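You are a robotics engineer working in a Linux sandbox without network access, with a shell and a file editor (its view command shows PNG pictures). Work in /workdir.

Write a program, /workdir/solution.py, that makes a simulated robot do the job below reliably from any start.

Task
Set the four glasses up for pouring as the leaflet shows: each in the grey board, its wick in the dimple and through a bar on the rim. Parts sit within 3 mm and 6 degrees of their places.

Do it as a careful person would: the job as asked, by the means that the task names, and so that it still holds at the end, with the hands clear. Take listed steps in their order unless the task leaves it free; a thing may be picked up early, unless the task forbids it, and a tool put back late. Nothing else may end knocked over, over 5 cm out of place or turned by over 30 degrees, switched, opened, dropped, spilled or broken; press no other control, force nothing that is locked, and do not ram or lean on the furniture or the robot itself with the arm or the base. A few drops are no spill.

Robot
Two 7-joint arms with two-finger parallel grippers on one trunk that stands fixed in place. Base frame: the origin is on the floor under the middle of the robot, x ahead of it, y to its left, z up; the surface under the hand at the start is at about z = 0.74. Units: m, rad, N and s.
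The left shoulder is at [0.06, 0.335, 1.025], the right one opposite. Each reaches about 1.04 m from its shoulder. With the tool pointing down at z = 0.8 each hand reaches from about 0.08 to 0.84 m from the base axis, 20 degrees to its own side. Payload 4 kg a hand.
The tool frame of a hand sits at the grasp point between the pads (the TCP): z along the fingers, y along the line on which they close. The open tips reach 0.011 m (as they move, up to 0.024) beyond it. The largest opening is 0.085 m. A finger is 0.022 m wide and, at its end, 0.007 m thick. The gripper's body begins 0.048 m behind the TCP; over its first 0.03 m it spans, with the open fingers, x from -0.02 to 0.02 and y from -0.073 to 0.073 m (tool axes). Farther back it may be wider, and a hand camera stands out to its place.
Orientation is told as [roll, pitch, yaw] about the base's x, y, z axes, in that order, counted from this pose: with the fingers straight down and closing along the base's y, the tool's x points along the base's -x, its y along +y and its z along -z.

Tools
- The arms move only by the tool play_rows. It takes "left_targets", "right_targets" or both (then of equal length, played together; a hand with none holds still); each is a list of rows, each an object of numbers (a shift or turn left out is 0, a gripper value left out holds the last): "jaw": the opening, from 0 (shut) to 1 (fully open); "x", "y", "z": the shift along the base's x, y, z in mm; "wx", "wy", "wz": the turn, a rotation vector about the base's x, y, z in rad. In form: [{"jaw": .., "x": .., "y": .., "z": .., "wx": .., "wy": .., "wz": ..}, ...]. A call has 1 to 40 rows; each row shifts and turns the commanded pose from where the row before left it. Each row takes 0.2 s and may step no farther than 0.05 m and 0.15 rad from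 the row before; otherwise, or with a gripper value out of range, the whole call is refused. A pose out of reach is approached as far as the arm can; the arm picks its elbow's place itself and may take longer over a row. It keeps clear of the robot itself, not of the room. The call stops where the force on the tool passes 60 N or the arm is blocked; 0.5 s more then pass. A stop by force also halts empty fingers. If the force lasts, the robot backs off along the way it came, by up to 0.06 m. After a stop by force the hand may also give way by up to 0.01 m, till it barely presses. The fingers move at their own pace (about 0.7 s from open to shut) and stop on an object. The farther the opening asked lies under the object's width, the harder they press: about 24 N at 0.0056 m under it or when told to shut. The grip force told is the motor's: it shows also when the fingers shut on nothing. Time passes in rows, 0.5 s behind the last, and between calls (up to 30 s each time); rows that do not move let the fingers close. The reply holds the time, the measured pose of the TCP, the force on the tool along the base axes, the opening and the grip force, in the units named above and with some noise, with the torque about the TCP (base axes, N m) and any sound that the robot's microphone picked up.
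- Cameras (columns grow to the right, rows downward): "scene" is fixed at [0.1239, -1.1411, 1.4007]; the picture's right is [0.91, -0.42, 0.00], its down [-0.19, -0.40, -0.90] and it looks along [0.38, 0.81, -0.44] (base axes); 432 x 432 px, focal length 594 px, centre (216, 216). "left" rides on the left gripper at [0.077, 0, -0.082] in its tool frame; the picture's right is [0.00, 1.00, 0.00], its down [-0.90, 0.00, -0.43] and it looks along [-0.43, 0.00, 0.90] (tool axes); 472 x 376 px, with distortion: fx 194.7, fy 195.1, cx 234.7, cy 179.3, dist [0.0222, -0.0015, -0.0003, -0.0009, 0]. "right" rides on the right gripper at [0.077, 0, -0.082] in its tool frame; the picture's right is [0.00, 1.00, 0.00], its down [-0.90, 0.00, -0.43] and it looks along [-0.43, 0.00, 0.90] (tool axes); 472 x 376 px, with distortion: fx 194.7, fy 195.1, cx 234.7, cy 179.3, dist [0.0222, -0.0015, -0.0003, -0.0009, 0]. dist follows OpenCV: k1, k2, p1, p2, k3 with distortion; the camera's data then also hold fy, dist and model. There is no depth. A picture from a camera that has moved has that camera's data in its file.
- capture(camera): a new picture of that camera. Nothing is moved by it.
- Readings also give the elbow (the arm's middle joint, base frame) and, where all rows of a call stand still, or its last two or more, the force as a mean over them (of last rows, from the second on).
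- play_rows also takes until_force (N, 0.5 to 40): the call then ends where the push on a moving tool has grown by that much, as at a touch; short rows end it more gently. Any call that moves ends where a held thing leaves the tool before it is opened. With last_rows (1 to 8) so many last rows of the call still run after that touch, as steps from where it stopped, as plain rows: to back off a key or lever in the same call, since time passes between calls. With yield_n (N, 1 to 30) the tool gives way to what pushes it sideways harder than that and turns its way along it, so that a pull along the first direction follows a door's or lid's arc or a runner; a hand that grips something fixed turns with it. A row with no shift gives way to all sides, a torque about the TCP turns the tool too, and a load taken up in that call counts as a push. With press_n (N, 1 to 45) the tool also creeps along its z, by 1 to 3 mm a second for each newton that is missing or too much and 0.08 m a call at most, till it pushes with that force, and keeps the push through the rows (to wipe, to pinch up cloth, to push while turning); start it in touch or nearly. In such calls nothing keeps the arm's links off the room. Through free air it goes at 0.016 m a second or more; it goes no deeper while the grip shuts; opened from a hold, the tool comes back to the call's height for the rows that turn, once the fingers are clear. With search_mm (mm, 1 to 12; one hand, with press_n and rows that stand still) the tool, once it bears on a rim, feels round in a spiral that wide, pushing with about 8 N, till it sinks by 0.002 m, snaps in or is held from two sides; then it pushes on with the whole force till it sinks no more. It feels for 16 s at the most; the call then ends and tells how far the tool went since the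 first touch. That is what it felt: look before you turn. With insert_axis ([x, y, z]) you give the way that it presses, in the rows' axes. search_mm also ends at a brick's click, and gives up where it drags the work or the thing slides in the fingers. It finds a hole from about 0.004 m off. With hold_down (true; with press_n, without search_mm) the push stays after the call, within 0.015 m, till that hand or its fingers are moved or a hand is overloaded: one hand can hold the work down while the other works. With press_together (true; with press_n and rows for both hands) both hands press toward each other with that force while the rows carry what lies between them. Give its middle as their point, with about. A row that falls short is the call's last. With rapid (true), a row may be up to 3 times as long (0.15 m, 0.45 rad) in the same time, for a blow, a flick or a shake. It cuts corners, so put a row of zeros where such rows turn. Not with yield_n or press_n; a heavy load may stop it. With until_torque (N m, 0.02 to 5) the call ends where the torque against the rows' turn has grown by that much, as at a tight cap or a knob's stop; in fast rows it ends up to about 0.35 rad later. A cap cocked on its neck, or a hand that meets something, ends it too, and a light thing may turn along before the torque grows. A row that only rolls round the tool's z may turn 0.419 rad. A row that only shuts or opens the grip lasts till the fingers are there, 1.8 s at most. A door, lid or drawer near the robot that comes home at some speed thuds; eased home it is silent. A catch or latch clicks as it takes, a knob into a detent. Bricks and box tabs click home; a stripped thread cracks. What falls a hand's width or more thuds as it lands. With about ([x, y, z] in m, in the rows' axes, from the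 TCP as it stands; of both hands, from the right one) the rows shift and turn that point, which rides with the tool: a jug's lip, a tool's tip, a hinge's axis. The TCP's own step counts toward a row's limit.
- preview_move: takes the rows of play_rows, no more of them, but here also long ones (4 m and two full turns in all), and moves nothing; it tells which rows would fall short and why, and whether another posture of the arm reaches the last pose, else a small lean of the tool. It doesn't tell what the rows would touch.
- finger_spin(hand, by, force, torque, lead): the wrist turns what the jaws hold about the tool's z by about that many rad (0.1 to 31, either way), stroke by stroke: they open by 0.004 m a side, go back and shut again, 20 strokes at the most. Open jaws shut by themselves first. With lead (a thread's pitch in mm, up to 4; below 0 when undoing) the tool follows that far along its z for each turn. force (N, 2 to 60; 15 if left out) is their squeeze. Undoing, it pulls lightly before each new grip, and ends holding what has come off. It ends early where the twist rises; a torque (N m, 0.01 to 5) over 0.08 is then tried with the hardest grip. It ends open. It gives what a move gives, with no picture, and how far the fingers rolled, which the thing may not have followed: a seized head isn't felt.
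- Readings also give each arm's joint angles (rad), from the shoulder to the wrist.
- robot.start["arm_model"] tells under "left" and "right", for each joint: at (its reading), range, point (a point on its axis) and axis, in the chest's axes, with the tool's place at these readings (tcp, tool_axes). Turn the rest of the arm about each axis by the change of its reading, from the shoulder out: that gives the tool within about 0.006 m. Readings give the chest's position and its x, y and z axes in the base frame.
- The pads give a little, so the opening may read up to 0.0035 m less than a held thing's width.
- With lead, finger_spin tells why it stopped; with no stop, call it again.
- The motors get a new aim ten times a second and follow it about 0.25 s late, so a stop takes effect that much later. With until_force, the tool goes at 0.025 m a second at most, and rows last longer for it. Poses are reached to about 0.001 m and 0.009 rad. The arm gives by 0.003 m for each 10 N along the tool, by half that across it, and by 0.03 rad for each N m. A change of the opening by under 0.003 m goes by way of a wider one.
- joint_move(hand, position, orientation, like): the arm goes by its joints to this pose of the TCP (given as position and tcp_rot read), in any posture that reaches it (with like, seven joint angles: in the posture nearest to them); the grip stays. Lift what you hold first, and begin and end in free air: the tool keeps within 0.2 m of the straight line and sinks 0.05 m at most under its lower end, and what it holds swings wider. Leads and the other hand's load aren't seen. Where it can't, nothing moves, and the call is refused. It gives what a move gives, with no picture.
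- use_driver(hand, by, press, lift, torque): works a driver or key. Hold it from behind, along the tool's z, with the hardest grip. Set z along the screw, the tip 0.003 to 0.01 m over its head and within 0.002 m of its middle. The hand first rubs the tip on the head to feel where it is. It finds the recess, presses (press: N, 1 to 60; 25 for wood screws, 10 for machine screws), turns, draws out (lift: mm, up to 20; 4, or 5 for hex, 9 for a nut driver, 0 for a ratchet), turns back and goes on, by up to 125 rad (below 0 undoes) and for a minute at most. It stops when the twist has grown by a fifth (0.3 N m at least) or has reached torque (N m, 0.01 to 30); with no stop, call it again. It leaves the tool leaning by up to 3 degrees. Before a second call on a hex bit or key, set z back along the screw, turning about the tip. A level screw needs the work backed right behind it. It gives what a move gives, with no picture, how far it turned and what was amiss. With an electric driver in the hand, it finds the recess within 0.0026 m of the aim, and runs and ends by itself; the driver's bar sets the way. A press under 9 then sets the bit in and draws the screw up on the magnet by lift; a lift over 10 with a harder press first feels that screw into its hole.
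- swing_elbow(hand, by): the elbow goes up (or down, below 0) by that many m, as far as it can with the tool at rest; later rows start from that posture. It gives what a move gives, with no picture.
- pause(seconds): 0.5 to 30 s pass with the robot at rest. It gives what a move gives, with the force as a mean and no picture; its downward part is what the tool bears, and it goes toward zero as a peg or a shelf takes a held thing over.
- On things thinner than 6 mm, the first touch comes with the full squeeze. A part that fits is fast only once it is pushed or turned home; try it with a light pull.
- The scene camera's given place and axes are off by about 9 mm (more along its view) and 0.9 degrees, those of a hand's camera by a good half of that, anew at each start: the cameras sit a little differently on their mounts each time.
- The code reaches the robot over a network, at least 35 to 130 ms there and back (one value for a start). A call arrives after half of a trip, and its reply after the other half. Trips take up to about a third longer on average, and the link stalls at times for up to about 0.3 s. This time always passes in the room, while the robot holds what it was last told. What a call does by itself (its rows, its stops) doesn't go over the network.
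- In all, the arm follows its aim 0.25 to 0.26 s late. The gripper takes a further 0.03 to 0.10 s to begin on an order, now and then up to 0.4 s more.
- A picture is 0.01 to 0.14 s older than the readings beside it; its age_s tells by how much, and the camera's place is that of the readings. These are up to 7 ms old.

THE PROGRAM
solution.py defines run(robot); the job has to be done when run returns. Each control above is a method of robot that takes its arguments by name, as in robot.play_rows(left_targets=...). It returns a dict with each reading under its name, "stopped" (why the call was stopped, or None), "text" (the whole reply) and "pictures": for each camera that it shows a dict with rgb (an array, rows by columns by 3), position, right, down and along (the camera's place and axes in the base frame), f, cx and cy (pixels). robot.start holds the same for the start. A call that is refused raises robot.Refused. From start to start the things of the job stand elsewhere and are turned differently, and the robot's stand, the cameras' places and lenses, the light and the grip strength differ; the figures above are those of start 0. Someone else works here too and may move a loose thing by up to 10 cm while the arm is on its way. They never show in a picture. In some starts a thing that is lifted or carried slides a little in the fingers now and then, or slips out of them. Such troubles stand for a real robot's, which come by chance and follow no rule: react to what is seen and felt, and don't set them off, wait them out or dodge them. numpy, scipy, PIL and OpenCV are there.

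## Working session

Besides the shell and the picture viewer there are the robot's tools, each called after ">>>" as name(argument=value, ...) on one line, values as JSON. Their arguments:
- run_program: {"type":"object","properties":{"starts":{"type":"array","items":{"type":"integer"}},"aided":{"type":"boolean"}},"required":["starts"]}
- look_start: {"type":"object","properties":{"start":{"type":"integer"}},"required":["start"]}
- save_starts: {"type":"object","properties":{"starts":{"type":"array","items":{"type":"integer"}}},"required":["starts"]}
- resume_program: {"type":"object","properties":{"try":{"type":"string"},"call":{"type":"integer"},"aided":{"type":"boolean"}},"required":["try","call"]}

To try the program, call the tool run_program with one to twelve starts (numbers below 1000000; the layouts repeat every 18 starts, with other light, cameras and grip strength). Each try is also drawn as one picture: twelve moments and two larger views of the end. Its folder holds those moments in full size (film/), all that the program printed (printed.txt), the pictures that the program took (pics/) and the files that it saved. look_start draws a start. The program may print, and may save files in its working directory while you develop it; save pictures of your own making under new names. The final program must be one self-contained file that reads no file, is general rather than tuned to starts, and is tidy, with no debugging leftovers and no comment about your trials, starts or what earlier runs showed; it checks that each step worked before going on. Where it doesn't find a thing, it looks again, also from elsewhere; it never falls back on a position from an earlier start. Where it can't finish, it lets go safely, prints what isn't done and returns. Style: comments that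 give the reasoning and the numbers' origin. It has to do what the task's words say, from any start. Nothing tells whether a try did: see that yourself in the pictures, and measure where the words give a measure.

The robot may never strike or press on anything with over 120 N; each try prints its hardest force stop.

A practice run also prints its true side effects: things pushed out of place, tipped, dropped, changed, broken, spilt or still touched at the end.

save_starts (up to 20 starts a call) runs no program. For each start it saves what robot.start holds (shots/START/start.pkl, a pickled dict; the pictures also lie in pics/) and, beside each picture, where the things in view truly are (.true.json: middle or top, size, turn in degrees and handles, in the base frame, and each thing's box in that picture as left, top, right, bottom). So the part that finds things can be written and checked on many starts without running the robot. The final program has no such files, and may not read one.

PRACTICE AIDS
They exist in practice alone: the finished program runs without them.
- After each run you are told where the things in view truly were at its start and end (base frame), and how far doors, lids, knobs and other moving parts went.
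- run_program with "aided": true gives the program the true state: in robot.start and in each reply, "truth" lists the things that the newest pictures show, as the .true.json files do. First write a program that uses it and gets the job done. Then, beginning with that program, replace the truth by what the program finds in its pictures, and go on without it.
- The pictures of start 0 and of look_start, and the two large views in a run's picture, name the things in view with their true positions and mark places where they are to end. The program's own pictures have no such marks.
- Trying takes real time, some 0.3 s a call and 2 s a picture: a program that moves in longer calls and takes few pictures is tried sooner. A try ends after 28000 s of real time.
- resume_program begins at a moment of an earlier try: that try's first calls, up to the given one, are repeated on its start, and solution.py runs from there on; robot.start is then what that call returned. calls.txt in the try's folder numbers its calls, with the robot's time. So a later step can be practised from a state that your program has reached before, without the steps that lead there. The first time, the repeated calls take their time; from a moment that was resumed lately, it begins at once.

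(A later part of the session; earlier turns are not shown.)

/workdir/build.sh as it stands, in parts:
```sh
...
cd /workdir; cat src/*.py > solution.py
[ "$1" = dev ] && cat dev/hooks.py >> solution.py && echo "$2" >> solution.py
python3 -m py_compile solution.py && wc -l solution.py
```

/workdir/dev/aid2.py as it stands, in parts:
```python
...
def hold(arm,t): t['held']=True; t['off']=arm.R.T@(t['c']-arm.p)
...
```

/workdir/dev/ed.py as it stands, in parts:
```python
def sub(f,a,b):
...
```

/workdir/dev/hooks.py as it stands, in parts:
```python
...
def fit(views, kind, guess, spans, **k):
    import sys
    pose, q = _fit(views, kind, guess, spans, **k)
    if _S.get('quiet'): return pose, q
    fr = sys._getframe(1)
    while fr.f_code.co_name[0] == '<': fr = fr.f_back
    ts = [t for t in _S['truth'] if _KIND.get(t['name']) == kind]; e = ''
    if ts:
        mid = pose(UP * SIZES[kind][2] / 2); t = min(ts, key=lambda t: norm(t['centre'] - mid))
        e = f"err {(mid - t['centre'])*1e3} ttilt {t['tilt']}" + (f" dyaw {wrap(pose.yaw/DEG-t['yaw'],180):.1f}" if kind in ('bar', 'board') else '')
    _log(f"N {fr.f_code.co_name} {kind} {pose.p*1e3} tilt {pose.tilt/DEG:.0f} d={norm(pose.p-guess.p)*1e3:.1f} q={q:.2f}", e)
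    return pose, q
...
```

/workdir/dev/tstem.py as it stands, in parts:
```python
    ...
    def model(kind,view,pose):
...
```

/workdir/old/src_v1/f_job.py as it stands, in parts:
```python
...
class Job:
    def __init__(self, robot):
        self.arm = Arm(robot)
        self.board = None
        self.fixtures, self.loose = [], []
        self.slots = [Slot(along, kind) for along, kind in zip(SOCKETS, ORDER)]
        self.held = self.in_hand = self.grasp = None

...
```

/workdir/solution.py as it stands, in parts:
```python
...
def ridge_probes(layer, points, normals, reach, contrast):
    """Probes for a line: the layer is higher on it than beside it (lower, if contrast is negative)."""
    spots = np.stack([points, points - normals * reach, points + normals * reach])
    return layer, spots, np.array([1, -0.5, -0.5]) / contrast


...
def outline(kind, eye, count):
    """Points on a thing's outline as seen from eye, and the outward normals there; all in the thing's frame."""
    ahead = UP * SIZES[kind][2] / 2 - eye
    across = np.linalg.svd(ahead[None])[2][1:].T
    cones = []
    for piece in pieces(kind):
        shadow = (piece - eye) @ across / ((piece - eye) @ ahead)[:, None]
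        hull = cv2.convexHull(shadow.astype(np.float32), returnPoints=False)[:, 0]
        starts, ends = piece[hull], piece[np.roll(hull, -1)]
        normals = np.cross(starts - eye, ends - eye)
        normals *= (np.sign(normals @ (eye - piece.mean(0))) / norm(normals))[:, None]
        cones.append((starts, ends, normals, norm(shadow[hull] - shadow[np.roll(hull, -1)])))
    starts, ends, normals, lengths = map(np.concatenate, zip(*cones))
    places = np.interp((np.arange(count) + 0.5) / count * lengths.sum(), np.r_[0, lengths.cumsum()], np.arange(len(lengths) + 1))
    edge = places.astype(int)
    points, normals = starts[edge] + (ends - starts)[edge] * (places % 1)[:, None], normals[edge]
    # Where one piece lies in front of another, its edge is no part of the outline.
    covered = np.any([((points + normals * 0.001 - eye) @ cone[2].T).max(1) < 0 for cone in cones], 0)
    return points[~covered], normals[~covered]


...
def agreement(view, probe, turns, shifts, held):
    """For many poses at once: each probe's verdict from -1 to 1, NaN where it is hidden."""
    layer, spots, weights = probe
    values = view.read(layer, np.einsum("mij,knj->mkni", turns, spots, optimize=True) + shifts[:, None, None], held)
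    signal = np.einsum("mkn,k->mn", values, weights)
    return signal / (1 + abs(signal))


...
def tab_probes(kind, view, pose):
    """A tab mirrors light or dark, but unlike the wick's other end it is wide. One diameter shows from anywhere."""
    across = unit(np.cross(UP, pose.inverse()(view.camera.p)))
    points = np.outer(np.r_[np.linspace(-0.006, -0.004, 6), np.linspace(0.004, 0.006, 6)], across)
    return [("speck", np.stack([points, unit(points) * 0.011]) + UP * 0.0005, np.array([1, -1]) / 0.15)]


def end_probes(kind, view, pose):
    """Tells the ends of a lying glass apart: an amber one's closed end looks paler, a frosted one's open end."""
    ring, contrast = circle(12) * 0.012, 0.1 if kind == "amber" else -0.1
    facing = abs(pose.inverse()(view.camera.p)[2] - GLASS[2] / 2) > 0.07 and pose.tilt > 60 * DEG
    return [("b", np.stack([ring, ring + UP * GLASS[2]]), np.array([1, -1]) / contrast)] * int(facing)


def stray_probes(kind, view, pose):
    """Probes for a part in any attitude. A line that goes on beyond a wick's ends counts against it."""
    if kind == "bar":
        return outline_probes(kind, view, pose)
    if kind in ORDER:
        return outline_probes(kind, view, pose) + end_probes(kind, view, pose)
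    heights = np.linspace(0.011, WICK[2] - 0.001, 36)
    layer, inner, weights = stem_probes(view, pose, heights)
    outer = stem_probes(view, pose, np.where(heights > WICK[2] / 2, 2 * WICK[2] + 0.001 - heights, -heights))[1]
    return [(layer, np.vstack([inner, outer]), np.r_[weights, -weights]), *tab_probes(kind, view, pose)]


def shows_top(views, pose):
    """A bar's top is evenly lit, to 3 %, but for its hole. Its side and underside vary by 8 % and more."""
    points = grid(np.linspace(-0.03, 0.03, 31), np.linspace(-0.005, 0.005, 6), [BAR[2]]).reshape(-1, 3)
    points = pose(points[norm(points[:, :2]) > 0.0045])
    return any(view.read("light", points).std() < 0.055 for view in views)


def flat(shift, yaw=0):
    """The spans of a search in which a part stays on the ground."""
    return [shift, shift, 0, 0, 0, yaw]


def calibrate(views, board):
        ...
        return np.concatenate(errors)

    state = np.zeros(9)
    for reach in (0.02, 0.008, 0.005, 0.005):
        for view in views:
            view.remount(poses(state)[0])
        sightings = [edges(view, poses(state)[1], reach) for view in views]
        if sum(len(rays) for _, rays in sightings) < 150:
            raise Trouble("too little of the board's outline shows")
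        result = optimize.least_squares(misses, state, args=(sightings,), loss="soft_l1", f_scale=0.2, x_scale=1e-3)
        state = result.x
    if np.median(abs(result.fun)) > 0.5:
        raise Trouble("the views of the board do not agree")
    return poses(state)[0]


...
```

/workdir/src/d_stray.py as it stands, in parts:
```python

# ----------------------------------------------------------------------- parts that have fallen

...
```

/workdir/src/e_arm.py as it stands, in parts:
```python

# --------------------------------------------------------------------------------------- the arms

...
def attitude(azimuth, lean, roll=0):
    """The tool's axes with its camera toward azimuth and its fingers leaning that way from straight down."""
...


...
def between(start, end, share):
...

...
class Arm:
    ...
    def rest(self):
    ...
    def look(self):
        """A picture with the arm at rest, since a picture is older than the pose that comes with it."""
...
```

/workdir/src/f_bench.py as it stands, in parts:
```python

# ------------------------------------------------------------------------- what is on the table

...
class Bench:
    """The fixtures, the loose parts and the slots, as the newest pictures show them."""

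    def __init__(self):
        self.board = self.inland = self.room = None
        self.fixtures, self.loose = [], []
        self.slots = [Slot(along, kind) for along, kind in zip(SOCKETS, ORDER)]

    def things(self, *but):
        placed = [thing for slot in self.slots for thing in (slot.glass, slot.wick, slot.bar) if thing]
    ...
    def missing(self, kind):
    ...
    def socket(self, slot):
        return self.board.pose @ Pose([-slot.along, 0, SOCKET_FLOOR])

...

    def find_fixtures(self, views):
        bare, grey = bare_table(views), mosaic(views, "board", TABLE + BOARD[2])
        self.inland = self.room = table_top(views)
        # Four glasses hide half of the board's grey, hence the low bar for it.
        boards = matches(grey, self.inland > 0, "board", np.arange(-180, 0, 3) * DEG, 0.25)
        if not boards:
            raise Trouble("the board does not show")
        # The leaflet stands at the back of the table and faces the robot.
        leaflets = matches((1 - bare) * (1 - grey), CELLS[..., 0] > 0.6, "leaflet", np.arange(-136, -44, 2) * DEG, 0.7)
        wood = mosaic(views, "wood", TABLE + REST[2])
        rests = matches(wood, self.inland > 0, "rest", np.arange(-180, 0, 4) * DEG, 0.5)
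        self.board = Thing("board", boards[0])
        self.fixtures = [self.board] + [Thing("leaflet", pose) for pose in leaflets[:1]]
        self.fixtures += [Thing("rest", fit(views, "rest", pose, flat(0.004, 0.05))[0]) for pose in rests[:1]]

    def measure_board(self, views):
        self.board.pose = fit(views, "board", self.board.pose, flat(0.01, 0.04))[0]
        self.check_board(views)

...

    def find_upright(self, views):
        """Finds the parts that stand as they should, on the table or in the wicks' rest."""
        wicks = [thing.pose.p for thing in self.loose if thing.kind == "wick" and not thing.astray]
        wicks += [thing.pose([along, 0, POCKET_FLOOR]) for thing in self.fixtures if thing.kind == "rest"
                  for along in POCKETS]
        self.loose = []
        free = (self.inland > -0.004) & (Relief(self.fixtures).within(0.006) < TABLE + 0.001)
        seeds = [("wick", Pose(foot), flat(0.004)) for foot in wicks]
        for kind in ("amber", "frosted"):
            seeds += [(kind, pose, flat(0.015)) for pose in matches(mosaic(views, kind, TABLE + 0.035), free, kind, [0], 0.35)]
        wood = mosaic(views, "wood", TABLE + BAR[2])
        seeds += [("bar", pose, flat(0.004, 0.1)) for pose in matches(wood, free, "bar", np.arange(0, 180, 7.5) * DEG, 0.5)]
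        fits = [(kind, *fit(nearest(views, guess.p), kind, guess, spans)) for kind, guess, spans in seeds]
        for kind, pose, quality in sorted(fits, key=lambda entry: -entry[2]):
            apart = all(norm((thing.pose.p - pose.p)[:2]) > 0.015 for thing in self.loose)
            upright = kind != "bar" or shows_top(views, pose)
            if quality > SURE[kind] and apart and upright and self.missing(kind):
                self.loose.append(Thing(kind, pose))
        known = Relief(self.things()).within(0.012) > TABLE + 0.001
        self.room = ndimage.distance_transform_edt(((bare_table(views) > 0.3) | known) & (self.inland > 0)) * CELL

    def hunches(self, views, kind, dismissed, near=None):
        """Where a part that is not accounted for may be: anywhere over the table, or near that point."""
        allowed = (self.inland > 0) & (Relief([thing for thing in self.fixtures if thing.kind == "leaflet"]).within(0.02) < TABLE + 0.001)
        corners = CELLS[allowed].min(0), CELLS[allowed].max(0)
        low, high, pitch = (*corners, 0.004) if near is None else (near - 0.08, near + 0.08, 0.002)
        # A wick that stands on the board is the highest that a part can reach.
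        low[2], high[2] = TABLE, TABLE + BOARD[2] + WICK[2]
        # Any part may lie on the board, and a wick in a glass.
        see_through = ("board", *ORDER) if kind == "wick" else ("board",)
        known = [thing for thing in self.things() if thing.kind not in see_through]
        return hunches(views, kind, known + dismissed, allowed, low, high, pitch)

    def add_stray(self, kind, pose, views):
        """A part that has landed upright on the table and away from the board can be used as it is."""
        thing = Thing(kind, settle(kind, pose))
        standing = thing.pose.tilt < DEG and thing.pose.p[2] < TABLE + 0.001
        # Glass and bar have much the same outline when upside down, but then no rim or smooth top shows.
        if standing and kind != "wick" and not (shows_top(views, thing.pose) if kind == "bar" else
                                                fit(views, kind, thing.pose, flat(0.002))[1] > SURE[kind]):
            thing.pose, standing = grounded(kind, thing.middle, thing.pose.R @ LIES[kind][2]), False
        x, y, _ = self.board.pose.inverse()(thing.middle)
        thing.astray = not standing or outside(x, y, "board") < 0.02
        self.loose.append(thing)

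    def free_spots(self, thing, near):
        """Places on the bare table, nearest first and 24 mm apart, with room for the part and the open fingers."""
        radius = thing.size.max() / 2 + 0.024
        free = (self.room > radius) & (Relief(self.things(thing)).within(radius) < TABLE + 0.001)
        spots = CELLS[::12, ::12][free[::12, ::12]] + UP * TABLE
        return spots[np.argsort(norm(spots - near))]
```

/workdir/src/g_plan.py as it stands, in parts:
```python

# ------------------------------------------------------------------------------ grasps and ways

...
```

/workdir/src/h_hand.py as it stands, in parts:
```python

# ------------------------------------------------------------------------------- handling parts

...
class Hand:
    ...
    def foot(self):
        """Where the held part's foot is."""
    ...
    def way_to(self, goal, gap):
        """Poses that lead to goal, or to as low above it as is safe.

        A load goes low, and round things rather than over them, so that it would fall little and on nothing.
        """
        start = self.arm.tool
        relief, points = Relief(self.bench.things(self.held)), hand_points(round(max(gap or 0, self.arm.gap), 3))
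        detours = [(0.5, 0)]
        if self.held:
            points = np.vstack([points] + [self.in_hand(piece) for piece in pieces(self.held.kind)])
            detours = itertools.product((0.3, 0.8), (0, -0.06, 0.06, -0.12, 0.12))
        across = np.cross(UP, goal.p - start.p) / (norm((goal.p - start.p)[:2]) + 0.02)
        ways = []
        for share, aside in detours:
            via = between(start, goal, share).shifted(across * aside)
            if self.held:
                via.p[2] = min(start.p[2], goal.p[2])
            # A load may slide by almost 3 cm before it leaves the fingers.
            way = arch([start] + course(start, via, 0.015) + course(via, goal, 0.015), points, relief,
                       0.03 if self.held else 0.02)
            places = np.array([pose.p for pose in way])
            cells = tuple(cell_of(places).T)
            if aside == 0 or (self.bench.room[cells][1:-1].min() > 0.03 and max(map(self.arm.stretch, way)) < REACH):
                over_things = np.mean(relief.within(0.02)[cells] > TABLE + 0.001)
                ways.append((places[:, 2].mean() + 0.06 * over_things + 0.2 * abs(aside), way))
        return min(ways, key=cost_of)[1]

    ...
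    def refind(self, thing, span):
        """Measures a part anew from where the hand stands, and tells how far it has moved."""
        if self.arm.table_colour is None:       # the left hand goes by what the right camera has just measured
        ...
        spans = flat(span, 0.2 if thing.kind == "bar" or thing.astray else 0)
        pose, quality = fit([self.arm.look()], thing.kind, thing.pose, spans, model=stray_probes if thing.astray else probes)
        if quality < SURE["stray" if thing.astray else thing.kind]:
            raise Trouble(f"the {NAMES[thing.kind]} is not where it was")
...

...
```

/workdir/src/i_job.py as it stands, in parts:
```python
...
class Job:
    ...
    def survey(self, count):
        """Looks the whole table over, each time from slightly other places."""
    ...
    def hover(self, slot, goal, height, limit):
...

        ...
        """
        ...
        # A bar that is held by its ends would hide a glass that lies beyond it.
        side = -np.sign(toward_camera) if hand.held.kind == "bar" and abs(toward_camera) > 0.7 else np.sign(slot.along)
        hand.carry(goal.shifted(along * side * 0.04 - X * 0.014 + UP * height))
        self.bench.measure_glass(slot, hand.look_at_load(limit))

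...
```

View /workdir/runs/030_start58/film.png

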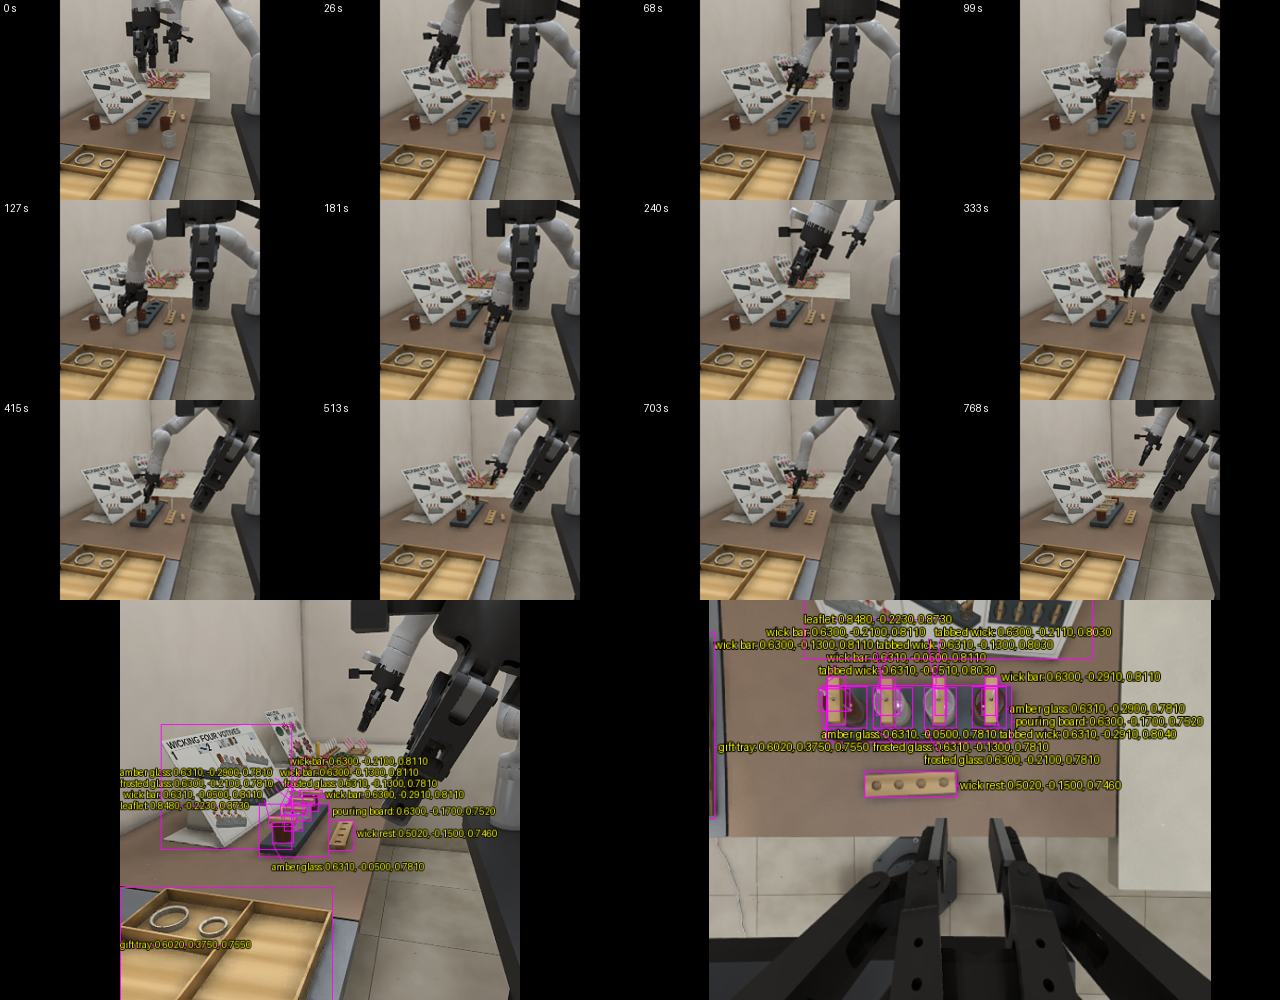

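```bash
cd /workdir; cp -r src old/src_030; cat > src/a_base.py <<'E'
"""Sets four candle glasses up for pouring as the leaflet shows: glasses into the board, wicks in, bars on.

All places come from the right hand's camera, which is first calibrated on the board's outline. The parts are found
in top views that are pieced together from a survey, and measured by fitting their known shapes to the pictures.
A part is measured again from above, between the open fingers and in the grip; it is put down by touch, and looked
at once more when the hand has left it. A failed check raises Trouble: the hand puts its load down, the table is
surveyed anew, fallen parts are stood up, and the job goes on from what is then seen to be done.

Units are m, rad, N and s; places are in the base frame unless said otherwise.
"""
import functools
import itertools

import cv2
import numpy as np
from scipy import ndimage, optimize
from scipy.spatial.transform import Rotation

DEG = np.pi / 180
X, Y, UP = np.eye(3)
TABLE = 0.74                                    # height of the table top, as given

# The kit's measures. A size is length, width and height.
BOARD = (0.330, 0.092, 0.025)
SOCKETS = (-0.12, -0.04, 0.04, 0.12)            # from the board's middle, left to right as the robot sees them
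SOCKET_FLOOR = 0.012                            # over the table
GLASS = (0.050, 0.050, 0.058)
RIM_RADIUS = 0.0232                             # to the middle of the wall
DIMPLE_FLOOR, DIMPLE_DEPTH = 0.004, 0.002       # over the glass's foot; under its inner bottom
WICK = (0.003, 0.003, 0.095)                    # the stem, from the tab's underside
TAB, TAB_RADIUS = 0.001, 0.0075                 # the metal disc on which a wick stands
REST = (0.170, 0.040, 0.013)                    # the wooden strip in which the wicks wait
POCKETS = (-0.063, -0.021, 0.021, 0.063)        # from the rest's middle
POCKET_FLOOR = 0.008                            # over the table
BAR = (0.068, 0.018, 0.015)
BAR_FEET, BAR_SPAN = 0.006, 0.054               # the feet's height, and the room for the rim between them
LEAFLET = (0.42, 0.20, 0.265)
SIZES = dict(board=BOARD, amber=GLASS, frosted=GLASS, wick=WICK, rest=REST, bar=BAR, leaflet=LEAFLET)
ORDER = ("amber", "frosted", "frosted", "amber")        # the glasses in the leaflet's last picture
COUNTS = dict(amber=2, frosted=2, wick=4, bar=4)
NAMES = dict(amber="amber glass", frosted="frosted glass", wick="wick", bar="bar")


# ---------------------------------------------------------------------------------------------------- geometry

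def turn(vector):
    return Rotation.from_rotvec(vector).as_matrix()


def wrap(angle):
    return (angle + np.pi) % (2 * np.pi) - np.pi


def ramp(value, low, high):
    """A soft threshold: 0 at low and beyond, 1 at high and beyond."""
    return np.clip((value - low) / (high - low), 0, 1)


def norm(vector):
    return np.linalg.norm(vector, axis=-1)


def unit(vector):
    return vector / norm(vector)[..., None]


def grid(*axes):
    return np.stack(np.meshgrid(*axes, indexing="ij"), -1)


def circle(count):
    phases = np.arange(count) * 2 * np.pi / count
    return np.c_[np.cos(phases), np.sin(phases), np.zeros(count)]


class Pose:
    """Where a frame lies: its origin p and its axes, the columns of R. Calling it maps points out of that frame."""

    def __init__(self, p=(0, 0, 0), R=np.eye(3)):
        self.p, self.R = np.array(p, float), R

    def __matmul__(self, other):
        return Pose(self.p + self.R @ other.p, self.R @ other.R)

    def __call__(self, points):
        return np.asarray(points) @ self.R.T + self.p

    def inverse(self):
        return Pose(-self.R.T @ self.p, self.R.T)

    def shifted(self, by):
        return Pose(self.p + by, self.R)

    @property
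    def yaw(self):
        return np.arctan2(self.R[1, 0], self.R[0, 0])

    @property
    def tilt(self):
        return np.arccos(np.clip(self.R[2, 2], -1, 1))


def fingertip(gap):
    """How far the tips reach beyond the TCP: they swing on an arc from the given 24 mm (shut) to 11 mm (open)."""
    return np.interp(gap, [0, 0.02, 0.04, 0.06, 0.07, 0.085], [0.024, 0.0236, 0.0218, 0.0183, 0.0158, 0.011])


def hand_boxes(gap):
    """The hand as boxes ((x0, x1), (y0, y1), (z0, z1)) in the tool frame; the first ten show in its own pictures.

    The fingers' ends, the body's front and the camera's place are given; the rest is measured on pictures of the hand.
    """
    tip, half = fingertip(gap), gap / 2
    finger = [((-0.011, 0.011), (half, half + 0.007), (tip - 0.008, tip)),
              ((-0.011, 0.011), (half, half + 0.014), (tip - 0.034, tip - 0.008)),
              ((-0.016, 0.016), (half, half + 0.033), (tip - 0.056, tip - 0.036)),
              ((-0.020, 0.020), (half, half / 2 + 0.052), (-0.095, tip - 0.058)),
              ((-0.020, 0.020), (0, 0.045), (-0.095, -0.048))]
    mirrored = [(x, (-y[1], -y[0]), z) for x, y, z in finger]
    camera = ((0.064, 0.097), (-0.014, 0.014), (-0.115, -0.084))
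    body = [((-0.057, 0.038), (-0.03, 0.03), (-0.16, -0.083)),
            ((-0.040, 0.077), (-0.047, 0.047), (-0.17, -0.143)),
            ((-0.050, 0.050), (-0.05, 0.05), (-0.30, -0.22))]
    return finger + mirrored + [camera] + body


def box_points(box, spacing=0.008):
    """Points along a box's edges."""
    axes = [np.linspace(low, high, int(np.ceil((high - low) / spacing)) + 1) for low, high in box]
    points = grid(*axes).reshape(-1, 3)
    return points[np.isclose(points[:, :, None], box).any(2).sum(1) >= 2]


@functools.lru_cache(None)
def hand_points(gap):
    """The hand as a cloud of points, denser on the fingers, which come closest to things."""
    return np.vstack([box_points(box, 0.007 if box[2][1] > -0.03 else 0.012) for box in hand_boxes(gap)])


@functools.lru_cache(None)
def pieces(kind):
    """A thing as convex pieces, each a cloud of points in its frame."""
    length, width, height = SIZES[kind]
    if kind in ORDER:
        return [np.vstack([circle(32) * width / 2 + UP * z for z in np.linspace(0, height, 4)])]
    if kind == "wick":
        stem = [circle(4) * 0.002 + UP * z for z in np.linspace(0, height, 9)]
        return [circle(8) * TAB_RADIUS] + [np.vstack(pair) for pair in zip(stem, stem[1:])]
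    if kind == "leaflet":
        # It leans back by 25 degrees, so it is taken in slices, and the hand may pass over its foot.
        fronts = [((z - 0.01) * np.tan(25 * DEG) - width / 2, z) for z in np.arange(0.01, height + 0.01, 0.01)]
        return [grid([-length / 2, length / 2], [front, width / 2], [z]).reshape(-1, 3) for front, z in fronts]
    spans = [((-length / 2, length / 2), (0, height))]
    if kind == "bar":
        spans = [((-length / 2, length / 2), (BAR_FEET, height)), ((-length / 2, -BAR_SPAN / 2), (0, BAR_FEET)),
                 ((BAR_SPAN / 2, length / 2), (0, BAR_FEET))]
    return [box_points((x, (-width / 2, width / 2), z)) for x, z in spans]


class Trouble(Exception):
    """A step did not go as planned."""


class Thing:
    """Something on the table. Its frame lies in the middle of its foot, z up and x along its length.

    A part is astray if it has to be stood up or moved into the open before it can be used.
    """

    def __init__(self, kind, pose, astray=False):
        self.kind, self.pose, self.size, self.astray = kind, pose, np.array(SIZES[kind]), astray

    @property
    def middle(self):
        return self.pose(UP * self.size[2] / 2)
E
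cat > src/b_view.py <<'E'


# ---------------------------------------------------------------------------------------------------- pictures

def disc(radius):
    return cv2.getStructuringElement(cv2.MORPH_ELLIPSE, (2 * radius + 1,) * 2)


def thin_lines(image):
    """By how much each pixel stands out as part of something bright and under 7 px wide, as a wick's stem is."""
    return cv2.morphologyEx(cv2.GaussianBlur(image.astype(np.float32), (0, 0), 0.6), cv2.MORPH_TOPHAT, disc(3))


class View:
    """A hand camera's picture, with the map from the room to its pixels."""

    def __init__(self, picture, tool, gap, mount):
        self.rgb = picture["rgb"].astype(np.float32)
        self.focal = np.array([picture["f"], picture["fy"]])
        self.centre = np.array([picture["cx"], picture["cy"]])
        self.distortion = picture["dist"]
        axes = np.array([picture["right"], picture["down"], picture["along"]]).T
        self.nominal = Pose(picture["position"], Rotation.from_matrix(axes).as_matrix())
        self.tool, self.layers = tool, {}
        self.fingers = [tool(grid(*box).reshape(-1, 3)) for box in hand_boxes(gap)[:10]]
        self.remount(mount)

    def remount(self, mount):
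        """Takes the camera's true pose to be mount, in the frame of its given pose."""
        self.camera = self.nominal @ mount
        self.hidden = self.covered(self.fingers, 1)

    def pixels(self, points):
        """Where the points show, by OpenCV's lens model. Those far to the side or behind land outside the picture."""
        local = (points - self.camera.p) @ self.camera.R
        depth = np.maximum(local[..., 2], 1e-3)
        x, y = np.clip(local[..., 0] / depth, -2, 2), np.clip(local[..., 1] / depth, -2, 2)
        k1, k2, p1, p2, k3 = self.distortion
        r2 = x * x + y * y
        gain = 1 + r2 * (k1 + r2 * (k2 + r2 * k3))
        bent = [x * gain + 2 * p1 * x * y + p2 * (r2 + 2 * x * x), y * gain + p1 * (r2 + 2 * y * y) + 2 * p2 * x * y]
        return np.stack(bent, -1) * self.focal + self.centre

    def covered(self, clouds, margin):
        """The pixels that convex clouds of points cover, with a margin of so many pixels."""
        mask = np.zeros(self.rgb.shape[:2], np.uint8)
        for cloud in clouds:
            cv2.fillConvexPoly(mask, cv2.convexHull(self.pixels(cloud).round().astype(np.int32)), 1)
        return cv2.dilate(mask, np.ones((2 * margin + 1,) * 2, np.uint8)) > 0

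    def sample(self, image, points):
        """The image's values where the points show; NaN outside the picture."""
        spot = self.pixels(points)
        return ndimage.map_coordinates(image, [spot[..., 1], spot[..., 0]], order=1, cval=np.nan)

    def read(self, layer, points, held=False):
        """A layer's values at the points; NaN behind the fingers, unless the points are on what these hold."""
        image = self.layers[layer]
        return self.sample(image if held else np.where(self.hidden, np.nan, image), points)

    def classify(self, table):
        """Derives the layers that the things are found in. table is the table top's colour.

        Colours are taken relative to the table's, which cancels the camera's brightness and cast. As logarithms of
        (green, red / green, blue / green), the things then measure about:
            table (0, 0, 0)     board (-0.15, -0.25, 0.2)     wood (0.3, 0, -0.16)
            amber (-0.75, 0.33, -0.4)     frosted (0.3, -0.14, 0.14)
        Each ramp lies between the values that it tells apart.
        """
        relative = (self.rgb + 2) / (table + 2)         # the 2 tames the grain in dark pixels
        r, g, b = np.moveaxis(relative, -1, 0)
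        smooth = np.log(cv2.GaussianBlur(relative.astype(np.float32), (0, 0), 0.6))
        light, red, blue = smooth[..., 1], smooth[..., 0] - smooth[..., 1], smooth[..., 2] - smooth[..., 1]
        cold = blue - red
        wood = ramp(blue, -0.05, -0.12) * ramp(red, 0.18, 0.11) * ramp(light, -0.45, -0.15)
        # Edges are measured in linear mixes of the channels, where blur does not shift them.
        # Both mixes are 0 on the board, whether it is lit or in shadow.
        warm, yellow = r - 0.63 * b, g - 0.8 * b
        # A stem stands out by about 0.2 in blue against table and amber, and by 0.07 in yellow against frosted glass.
        thin = np.minimum(np.maximum(thin_lines(b) / 0.2, thin_lines(yellow) / 0.07), 1.5)
        background = (cv2.medianBlur(self.rgb.astype(np.uint8), 25) + 2.0) / (table + 2)
        self.layers = dict(
            table=ramp(np.hypot(red, blue), 0.11, 0.06),
            board=ramp(cold, 0.31, 0.40) * ramp(light, 0.12, 0),
            amber=ramp(red, 0.07, 0.17) * ramp(light, -0.1, -0.35),
            frosted=ramp(cold, 0.07, 0.15) * ramp(light, -0.28, -0.12) * ramp(cold, 0.42, 0.36),
            stem=cv2.dilate(ramp(thin, 0.3, 0.7) * (1 - wood), disc(1)),
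            speck=np.minimum(norm(smooth - np.log(background)), 0.6),       # anything small that differs
            wood=wood, light=light, red=red, blue=blue, b=b, warm=warm, yellow=yellow, thin=thin)


def table_colour(views):
    """The commonest hue in front of the robot is the table top's."""
    points = grid(np.arange(0.42, 0.8, 0.015), np.arange(-0.48, 0.16, 0.015), [TABLE]).reshape(-1, 3)
    colours = np.vstack([np.stack([view.sample(view.rgb[..., i], points) for i in range(3)], -1) for view in views])
    colours = colours[colours[:, 1] > 45]       # leaves out the black hand, and what is outside the picture
    hues = np.log((colours[:, [0, 2]] + 2) / (colours[:, [1]] + 2))
    alike = norm(hues[::20, None] - hues) < 0.05
    return np.median(colours[alike[alike.sum(1).argmax()]], 0)


def nearest(views, point):
    """The three views that were taken closest to the point."""
    return sorted(views, key=lambda view: norm(view.camera.p - point))[:3]
E
cat > src/c_fit.py <<'E'


# ------------------------------------------------------------------------------------ fitting shapes to pictures
#
# A probe is a weighted sum of a layer's values at a few points of a thing's frame, which is about 1 where the picture
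# shows what the thing would show there. Probes come in sets: (layer, points by weight and probe, weights).

# The least quality of fit at which a thing counts as seen. In plain view things fit with 0.5 to 0.7, and a place
# where they are not with 0.1 to 0.2. The bar is lower for what is partly hidden: the board by glasses and fingers,
# a seated glass by the board and its bar, a held wick's tab by the stem.
SURE = dict(board=0.2, amber=0.35, frosted=0.35, seated=0.09, wick=0.2, stub=0.4, bar=0.33, stray=0.3)
# The layer in which all of a thing's faces differ from its surroundings, and about half that difference.
OUTLINES = dict(board=("warm", -0.15), amber=("red", 0.1), frosted=("b", 0.15), bar=("blue", -0.1))


def step_probes(layer, points, normals, reach, contrast):
    """Probes for an edge: the layer is higher inside than outside (lower, if contrast is negative)."""
    return layer, np.stack([points - normals * reach, points + normals * reach]), np.array([1, -1]) / contrast


def ridge_probes(layer, points, normals, reach, contrast):
    """Probes for a line: the layer is higher on it than beside it (lower, if contrast is negative)."""
    spots = np.stack([points, points - normals * reach, points + normals * reach])
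    return layer, spots, np.array([1, -0.5, -0.5]) / contrast


def rectangle(size):
    """Points on the sides of a box's top, 8 mm apart and away from the corners, and their outward normals."""
    points, normals = [], []
    for out, along in ((0, 1), (1, 0)):
        places = np.linspace(-0.5, 0.5, max(5, round(size[along] / 0.008))) * (size[along] - 0.008)
        for sign, place in itertools.product((-1, 1), places):
            normals.append(sign * np.eye(3)[out])
            points.append(normals[-1] * size[out] / 2 + np.eye(3)[along] * place + UP * size[2])
    return np.array(points), np.array(normals)


def outline(kind, eye, count):
    """Points on a thing's outline as seen from eye, and the outward normals there; all in the thing's frame."""
    ahead = UP * SIZES[kind][2] / 2 - eye
    across = np.linalg.svd(ahead[None])[2][1:].T
    cones = []      # for each piece, the planes from the eye through the edges of its outline
    for piece in pieces(kind):
        shadow = (piece - eye) @ across / ((piece - eye) @ ahead)[:, None]
        hull = cv2.convexHull(shadow.astype(np.float32), returnPoints=False)[:, 0]
        starts, ends = piece[hull], piece[np.roll(hull, -1)]
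        normals = np.cross(starts - eye, ends - eye)
        normals *= (np.sign(normals @ (eye - piece.mean(0))) / norm(normals))[:, None]
        cones.append((starts, ends, normals, norm(shadow[hull] - shadow[np.roll(hull, -1)])))
    starts, ends, normals, lengths = map(np.concatenate, zip(*cones))
    evenly = (np.arange(count) + 0.5) / count * lengths.sum()
    places = np.interp(evenly, np.r_[0, lengths.cumsum()], np.arange(len(lengths) + 1))
    edge = places.astype(int)
    points, normals = starts[edge] + (ends - starts)[edge] * (places % 1)[:, None], normals[edge]
    # Where one piece lies in front of another, its edge is no part of the outline.
    covered = np.any([((points + normals * 0.001 - eye) @ cone[2].T).max(1) < 0 for cone in cones], 0)
    return points[~covered], normals[~covered]


def outline_probes(kind, view, pose):
    """Probes for a thing in any attitude. They reach 1.5 px to either side, just beyond the lens's blur."""
    eye = pose.inverse()(view.camera.p)
    layer, contrast = OUTLINES[kind]
    points, normals = outline(kind, eye, 100 if kind == "board" else 60)
    return [step_probes(layer, points, normals, 1.5 * norm(eye) / view.focal[0], contrast)]


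def upright_probes(kind, view, pose):
    """Probes for the sharpest marks of an upright thing: a glass's rim and foot, a wick's tab, a wooden top."""
    eye = pose.inverse()(view.camera.p)
    pixel = norm(eye - UP * SIZES[kind][2] * (kind != "wick")) / view.focal[0]      # its width at the mark
    if kind in ORDER:
        ring = circle(48)
        contrast = 0.1 if kind == "frosted" else -0.1
        rim = ridge_probes("b", ring * RIM_RADIUS + UP * GLASS[2], ring, 0.0015 + 1.7 * pixel, contrast)
        near = ring[(ring @ eye > 0.035) & (ring @ eye > 0.5 * norm(eye[:2]))]      # the foot shows on this side only
        layer, contrast = ("b", 0.15) if kind == "frosted" else ("red", 0.08)
        return [rim, step_probes(layer, near * GLASS[0] / 2, near, 2.5 * pixel, contrast)]
    if kind == "wick":
        ring = circle(24)
        return [step_probes(layer, ring * TAB_RADIUS + UP * TAB, ring, 1.5 * pixel, contrast)
                for layer, contrast in (("b", 0.4), ("blue", 0.15))]
    if kind == "board":
        return outline_probes(kind, view, pose)
    return [step_probes("yellow", *rectangle(SIZES[kind]), 1.5 * pixel, 0.1)]


def stem_probes(view, pose, heights):
    """Probes for a wick's stem at those heights."""
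    eye = pose.inverse()(view.camera.p)
    pixel = norm(eye - UP * heights.mean()) / view.focal[0]
    return ridge_probes("thin", heights[:, None] * UP, unit(np.cross(UP, eye)), WICK[0] / 2 + 2 * pixel, 0.4)


def stub_probes(kind, view, pose):
    """The end of a wick that shows above a bar, whose top is 63 mm over the tab."""
    return [stem_probes(view, pose, np.linspace(0.072, SIZES[kind][2] - 0.001, 16))]


def tab_probes(view, pose):
    """A tab mirrors light or dark, but unlike the wick's other end it is wide. One diameter shows from anywhere."""
    across = unit(np.cross(UP, pose.inverse()(view.camera.p)))
    points = np.outer(np.r_[np.linspace(-0.006, -0.004, 6), np.linspace(0.004, 0.006, 6)], across)
    return "speck", np.stack([points, unit(points) * 0.011]) + UP * TAB / 2, np.array([1, -1]) / 0.15


def end_probes(kind, view, pose):
    """Tells the ends of a lying glass apart: an amber one's closed end looks paler, a frosted one's open end."""
    ring, contrast = circle(12) * 0.012, 0.1 if kind == "amber" else -0.1
    facing = abs(pose.inverse()(view.camera.p)[2] - GLASS[2] / 2) > 0.07 and pose.tilt > 60 * DEG
    return [("b", np.stack([ring, ring + UP * GLASS[2]]), np.array([1, -1]) / contrast)] if facing else []


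def stray_probes(kind, view, pose):
    """Probes for a part in any attitude. A line that goes on beyond a wick's ends counts against it."""
    if kind == "bar":
        return outline_probes(kind, view, pose)
    if kind in ORDER:
        return outline_probes(kind, view, pose) + end_probes(kind, view, pose)
    heights = np.linspace(0.011, WICK[2] - 0.001, 36)
    layer, inner, weights = stem_probes(view, pose, heights)
    outer = stem_probes(view, pose, np.where(heights > WICK[2] / 2, 2 * WICK[2] + 0.001 - heights, -heights))[1]
    return [(layer, np.vstack([inner, outer]), np.r_[weights, -weights]), tab_probes(view, pose)]


def agreement(view, probes, turns, shifts, held):
    """For many poses at once: each probe's verdict, NaN where it is hidden. None exceeds 1, so no glint decides."""
    layer, spots, weights = probes
    values = view.read(layer, np.einsum("mij,knj->mkni", turns, spots, optimize=True) + shifts[:, None, None], held)
    signal = np.einsum("mkn,k->mn", values, weights)
    return signal / (1 + abs(signal))


def fit(views, kind, guess, spans, held=False, model=upright_probes):
    """The pose near guess that best explains the pictures, and its quality: the probes' mean verdict.

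    spans tell how far to search in three shifts and three turns, along the base's axes or, for a held part, the
    tool's. The search tries random poses, and then round after round new ones that spread as the 16 best do.
    """
    frame = views[0].tool @ Pose(UP * 0.012) if held else Pose(guess.p)     # a held part would turn about the pads
    local = frame.inverse() @ guess
    tests = [(view, probes) for view in views for probes in model(kind, view, guess)]
    free = np.flatnonzero(spans)
    random = np.random.default_rng(0)
    trials = random.uniform(-1, 1, (1200, len(free)))
    trials[0] = 0
    for _ in range(12):
        moves = np.zeros((len(trials), 6))
        moves[:, free] = trials * np.array(spans)[free]
        turned = frame.R @ turn(moves[:, 3:])
        turns, shifts = turned @ local.R, frame(moves[:, :3]) + turned @ local.p
        verdicts = np.hstack([agreement(view, probes, turns, shifts, held) for view, probes in tests])
        # Up to half of the probes may be hidden without loss. Among equal poses, the one nearest to guess wins.
        scores = np.nansum(verdicts, 1) / np.maximum(np.isfinite(verdicts).sum(1), 0.5 * verdicts.shape[1])
        ranks = np.argsort(0.01 * (trials ** 2).sum(1) - scores)[:16]
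        best, offsets = ranks[0], trials[ranks] - trials[ranks[0]]
        trials = np.vstack([trials[best], trials[best] + random.normal(0, 0.3, (160, len(ranks))) @ offsets])
        trials = trials.clip(-1.5, 1.5)
    return Pose(shifts[best], turns[best]), scores[best]


def flat(shift, yaw=0):
    """The spans of a search in which a part stays on the ground."""
    return [shift, shift, 0, 0, 0, yaw]


def shows_top(views, pose):
    """A bar's top is evenly lit, to 3 %, but for its hole. Its side and underside vary by 8 % and more."""
    points = grid(np.linspace(-0.03, 0.03, 31), np.linspace(-0.005, 0.005, 6), [BAR[2]]).reshape(-1, 3)
    points = pose(points[norm(points[:, :2]) > 0.0045])
    return any(view.read("light", points).std() < 0.055 for view in views)


def calibrate(views, board):
    """The camera's true pose in the frame of its given one, from the board's outline in many views.

    That pose and the board's place and yaw are solved for together, so that all rays to the edges meet the board's.
    """
    points, normals = rectangle(BOARD)
    points = points - UP * 0.001        # the edge is rounded off, and shows this much under the top

    def poses(state):
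        return Pose(state[:3], turn(state[3:6])), board @ Pose([*state[6:8], 0], turn(UP * state[8]))

    def edges(view, pose, reach):
        """Which edge points are seen between board and table, and the rays to them in the camera's frame."""
        offsets = np.linspace(-reach, reach, 41)
        spots, outward = pose(points), normals @ pose.R.T
        profiles = view.read("warm", spots[:, None] + offsets[:, None] * outward[:, None])
        slopes = ndimage.gaussian_filter1d(profiles, 0.0006 / (offsets[1] - offsets[0]), order=1, axis=1)
        # On the sides that face the camera, the board's flank lies between its top and the table.
        usable = np.isfinite(slopes).all(1) & (((view.camera.p - spots) * outward).sum(1) < 0)
        slopes = np.nan_to_num(slopes)
        peak = np.maximum(slopes - 0.6 * slopes.max(1, keepdims=True), 0) + 1e-12
        found = spots + outward * (peak @ offsets / peak.sum(1))[:, None]
        usable &= view.read("board", found - outward * 0.005) > 0.5
        usable &= view.read("table", found + outward * 0.005) > 0.5
        return usable, view.camera.inverse()(found[usable])

    def misses(state, sightings):
        """By how many pixels each ray misses its edge."""
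        mount, pose = poses(state)
        errors = []
        for view, (usable, rays) in zip(views, sightings):
            camera = pose.inverse() @ view.nominal @ mount
            way = rays @ camera.R.T
            hits = camera.p + way * ((points[0, 2] - camera.p[2]) / way[:, 2])[:, None]
            errors.append(((hits - points[usable]) * normals[usable]).sum(1) / norm(rays) * view.focal[0])
        return np.concatenate(errors)

    state = np.zeros(9)
    for reach in (0.02, 0.008, 0.005, 0.005):       # the given pose may put an edge 15 mm off
        for view in views:
            view.remount(poses(state)[0])
        sightings = [edges(view, poses(state)[1], reach) for view in views]
        if sum(len(rays) for _, rays in sightings) < 150:       # a view of the whole board gives about 50
            raise Trouble("too little of the board's outline shows")
        result = optimize.least_squares(misses, state, args=(sightings,), loss="soft_l1", f_scale=0.2, x_scale=1e-3)
        state = result.x
    if np.median(abs(result.fun)) > 0.5:            # an edge is measured to about 0.2 px
        raise Trouble("the views of the board do not agree")
    return poses(state)[0]
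E
cat > src/d_map.py <<'E'


# --------------------------------------------------------------------------------------- the table from above

# The map covers all that the right hand reaches, and the leaflet behind it, in cells of about one pixel of the survey.
CELL = 0.002
CELLS = grid(np.arange(0.30, 1.10, CELL), np.arange(-0.72, 0.38, CELL), [0])[:, :, 0]


def cell_of(points):
    index = np.round((points[..., :2] - CELLS[0, 0, :2]) / CELL).astype(np.int32)
    return np.clip(index, 0, np.array(CELLS.shape[:2], np.int32) - 1)


def mosaic(views, layer, height):
    """A layer seen from straight above, for things at that height. Steep views count most, as they shift least."""
    points = CELLS + UP * height
    total, weights = np.zeros((2, *points.shape[:2]))
    for view in views:
        values = view.read(layer, points)
        weight = ((view.camera.p[2] - height) / norm(points - view.camera.p)) ** 10 * np.isfinite(values)
        total += weight * np.nan_to_num(values)
        weights += weight
    return (total / (weights + 1e-9)).astype(np.float32)


def bare_table(views, combine=np.fmax):
    """Where any view sees the table top itself; with np.fmin, where all do that have the place in sight."""
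    bare = combine.reduce([view.read("table", CELLS + UP * TABLE) for view in views])
    return cv2.medianBlur(np.nan_to_num(bare).astype(np.float32), 3)


def outside(u, v, kind):
    """How far a point of the top view lies outside the thing's outline."""
    length, width, _ = SIZES[kind]
    return np.hypot(u, v) - width / 2 if kind in ORDER else np.maximum(abs(u) - length / 2, abs(v) - width / 2)


def table_top(views):
    """Each cell's distance from the table's edge, negative off the table."""
    patches, labels, stats, _ = cv2.connectedComponentsWithStats((bare_table(views) > 0.5).astype(np.uint8))
    largest = labels == 1 + stats[1:, cv2.CC_STAT_AREA].argmax() if patches > 1 else False
    # The floor is of nearly the same hue and may pass for the table in one view, but not in all.
    certain = (largest & (bare_table(views, np.fmin) > 0.5)).astype(np.uint8)
    shrink = 5      # cells; rids the patch of thin spurs
    cells = cv2.findNonZero(cv2.erode(certain, None, iterations=shrink))
    if cells is None:
        raise Trouble("the table does not show")
    top = cv2.fillConvexPoly(np.zeros(labels.shape, np.uint8), cv2.convexHull(cells), 1)
    return (ndimage.distance_transform_edt(top) - ndimage.distance_transform_edt(1 - top) + shrink) * CELL


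def matches(image, allowed, kind, yaws, least):
    """Poses on the allowed cells, best first, where the image is high inside the thing's outline and low round it.

    yaws are in degrees. A perfect match scores 1, and those under least are left out.
    """
    half = int((np.hypot(*SIZES[kind][:2]) / 2 + 0.016) / CELL)
    offsets, scores = grid(*[np.arange(-half, half + 1) * CELL] * 2), []
    for yaw in yaws:
        u, v = np.moveaxis(offsets @ turn(UP * yaw * DEG)[:2, :2], -1, 0)
        distance = outside(u, v, kind)
        counted = v < 0.04 - LEAFLET[1] / 2 if kind == "leaflet" else True      # it hides all that is behind its foot
        inner, band = (distance < -0.001) & counted, (distance > 0.003) & (distance < 0.014) & counted
        scores.append(cv2.filter2D(image, -1, inner / inner.sum() - band / band.sum(), borderType=cv2.BORDER_CONSTANT))
    score, which = np.max(scores, 0) * allowed, np.argmax(scores, 0)
    found = []
    while score.max() > least and len(found) < 8:       # twice as many as there are of any kind
        cell = np.unravel_index(score.argmax(), score.shape)
        found.append(Pose(CELLS[cell] + UP * TABLE, turn(UP * yaws[which[cell]] * DEG)))
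        local = found[-1].inverse()(CELLS)
        score[outside(local[..., 0], local[..., 1], kind) < 0.4 * SIZES[kind][1]] = 0       # no room for another
    return found


class Relief:
    """How high things stand over each cell of the table."""

    def __init__(self, things):
        clouds = [thing.pose(piece) for thing in things for piece in pieces(thing.kind)]
        self.heights = np.full(CELLS.shape[:2], TABLE, np.float32)
        for piece in sorted(clouds, key=lambda piece: piece[:, 2].max()):
            hull = cv2.convexHull(np.ascontiguousarray(cell_of(piece)[:, ::-1]))
            cv2.fillConvexPoly(self.heights, hull, piece[:, 2].max())
        self.widened = {}

    def within(self, margin):
        """The greatest height within margin of each cell."""
        if margin not in self.widened:
            self.widened[margin] = cv2.dilate(self.heights, disc(round(margin / CELL)))
        return self.widened[margin]

    def clear(self, margin):
        """The cells that have nothing within margin of them."""
        return self.within(margin) < TABLE + 0.001

    def lift(self, points, margin):
        """How far the points must rise to pass over everything within margin of them."""
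        cells = cell_of(points)
        return (self.within(margin)[cells[..., 0], cells[..., 1]] - points[..., 2]).max(-1)
E
python3 - <<'E'
exec(open('dev/ed.py').read())
import re
def head(f,old,new):
    s=open('src/'+f).read(); s,n=re.subn(r'# -+ '+old+r'\n','# '+'-'*(112-len(new)-3)+' '+new+'\n',s); assert n==1,f; open('src/'+f,'w').write(s)
for f,t in (('a_base.py','geometry'),('b_view.py','pictures'),('c_fit.py','fitting shapes to pictures'),('d_map.py','the table from above'),('d_stray.py','parts that have fallen'),('e_arm.py','the arms'),('f_bench.py','what is on the table'),('g_plan.py','grasps and ways'),('h_hand.py','handling parts'),('i_job.py','the job')): head(f,t,t)
sub('c_fit.py','The bar is lower for what is partly hidden: the board by glasses and fingers,\n# a seated glass by the board and its bar, a held wick\'s tab by the stem.','Less is asked of what is partly hidden: the board by glasses and fingers,\n# a seated glass by the board and its bar, a held wick\'s tab by the stem.')
sub('f_bench.py','Pose([-slot.along, 0, SOCKET_FLOOR])','Pose([slot.along, 0, SOCKET_FLOOR])')
between('f_bench.py','    def find_fixtures','    def measure_board','''    def find_fixtures(self, views):
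        """Finds the table's edge, the board, the leaflet and the wicks' rest. Their x axes point to the right."""
        bare, grey = bare_table(views), mosaic(views, "board", TABLE + BOARD[2])
        self.inland = self.room = table_top(views)
        # Four glasses hide half of the board's grey, so little is asked of this match.
        boards = matches(grey, self.inland > 0, "board", range(-180, 0, 3), 0.25)
        if not boards:
            raise Trouble("the board does not show")
        # The leaflet stands at the back of the table and faces the robot.
        leaflets = matches((1 - bare) * (1 - grey), CELLS[..., 0] > 0.6, "leaflet", range(-136, -44, 2), 0.7)
        rests = matches(mosaic(views, "wood", TABLE + REST[2]), self.inland > 0, "rest", range(-180, 0, 4), 0.5)
        self.board = Thing("board", boards[0])
        self.fixtures = [self.board] + [Thing("leaflet", pose) for pose in leaflets[:1]]
        self.fixtures += [Thing("rest", fit(views, "rest", pose, flat(0.004, 0.05))[0]) for pose in rests[:1]]

''')
between('f_bench.py','    def find_upright','    def add_stray','''    def find_upright(self, views):
        """Finds the parts that stand as they should, on the table or in the wicks' rest."""
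        # Wicks are too thin for the map, so they are sought in the pockets and where they were stood up.
        wicks = [thing.pose.p for thing in self.loose if thing.kind == "wick" and not thing.astray]
        wicks += [thing.pose([along, 0, POCKET_FLOOR]) for thing in self.fixtures if thing.kind == "rest"
                  for along in POCKETS]
        seeds = [("wick", Pose(foot), flat(0.004)) for foot in wicks]
        free = (self.inland > -0.004) & Relief(self.fixtures).clear(0.006)
        for kind in ("amber", "frosted"):
            # A glass shows its colour at all heights, so the map tells its place only roughly.
            glass = mosaic(views, kind, TABLE + 0.6 * GLASS[2])
            seeds += [(kind, pose, flat(0.015)) for pose in matches(glass, free, kind, [0], 0.35)]
        wood = mosaic(views, "wood", TABLE + BAR[2])
        seeds += [("bar", pose, flat(0.004, 0.1)) for pose in matches(wood, free, "bar", np.arange(0, 180, 7.5), 0.5)]
        fits = [(kind, *fit(nearest(views, guess.p), kind, guess, spans)) for kind, guess, spans in seeds]
        self.loose = []
        for kind, pose, quality in sorted(fits, key=lambda entry: -entry[2]):
            apart = all(norm((thing.pose.p - pose.p)[:2]) > 2 * TAB_RADIUS for thing in self.loose)
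            upright = kind != "bar" or shows_top(views, pose)
            if quality > SURE[kind] and apart and upright and self.missing(kind):
                self.loose.append(Thing(kind, pose))
        # Whatever is neither table nor a known thing with its shadow is kept away from.
        explained = (bare_table(views) > 0.3) | ~Relief(self.things()).clear(0.012)
        self.room = ndimage.distance_transform_edt(explained & (self.inland > 0)) * CELL

    def hunches(self, views, kind, dismissed, near=None):
        """Where a part that is not accounted for may be: anywhere over the table, or near that point."""
        # The leaflet has pictures of all the parts on it.
        allowed = (self.inland > 0) & Relief([thing for thing in self.fixtures if thing.kind == "leaflet"]).clear(0.02)
        corners = CELLS[allowed].min(0), CELLS[allowed].max(0)
        low, high, pitch = (*corners, 2 * CELL) if near is None else (near - 0.08, near + 0.08, CELL)
        # A wick that stands on the board is the highest that a part can reach.
        low[2], high[2] = TABLE, TABLE + BOARD[2] + WICK[2]
        # Any part may lie on the board, and a wick in a glass.
        see_through = ("board", *ORDER) if kind == "wick" else ("board",)
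        known = [thing for thing in self.things() if thing.kind not in see_through]
        return hunches(views, kind, known + dismissed, allowed, low, high, pitch)

''')
sub('f_bench.py','free = (self.room > radius) & (Relief(self.things(thing)).within(radius) < TABLE + 0.001)','free = (self.room > radius) & Relief(self.things(thing)).clear(radius)')
sub('f_bench.py','''        self.board = self.inland = self.room = None
''','''        self.board = None
        self.inland = self.room = None      # maps: how far it is to the table's edge; to that or anything unknown
''')
sub('h_hand.py','over_things = np.mean(relief.within(0.02)[cells] > TABLE + 0.001)','over_things = 1 - np.mean(relief.clear(0.02)[cells])')
sub('h_hand.py','''        pose, quality = fit([self.arm.look()], thing.kind, thing.pose, spans, model=stray_probes if thing.astray else probes)
''','''        model = stray_probes if thing.astray else upright_probes
        pose, quality = fit([self.arm.look()], thing.kind, thing.pose, spans, model=model)
''')
sub('i_job.py','''        side = -np.sign(toward_camera) if hand.held.kind == "bar" and abs(toward_camera) > 0.7 else np.sign(slot.along)
''','''        side = -np.sign(toward_camera if hand.held.kind == "bar" and abs(toward_camera) > 0.7 else slot.along)
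''')
sub('dev/hooks.py',"wrap(pose.yaw/DEG-t['yaw'],180)","(pose.yaw/DEG-t['yaw']+90)%180-90")
E
./build.sh; awk 'length>120{print FILENAME": "FNR}' src/*.py; grep -n "wrap(\|\bprobes(" solution.py
```

```text
1549 solution.py
50:def wrap(angle):
707:    return np.array([wrap(azimuth - 70 * DEG) + 70 * DEG, np.arctan2(R[2, 0], -R[2, 2]), roll])
909:        if quality > SURE["bar"] and norm(pose.p - seat.p) < 0.0025 and abs(wrap(pose.yaw - seat.yaw)) < 5 * DEG:
```

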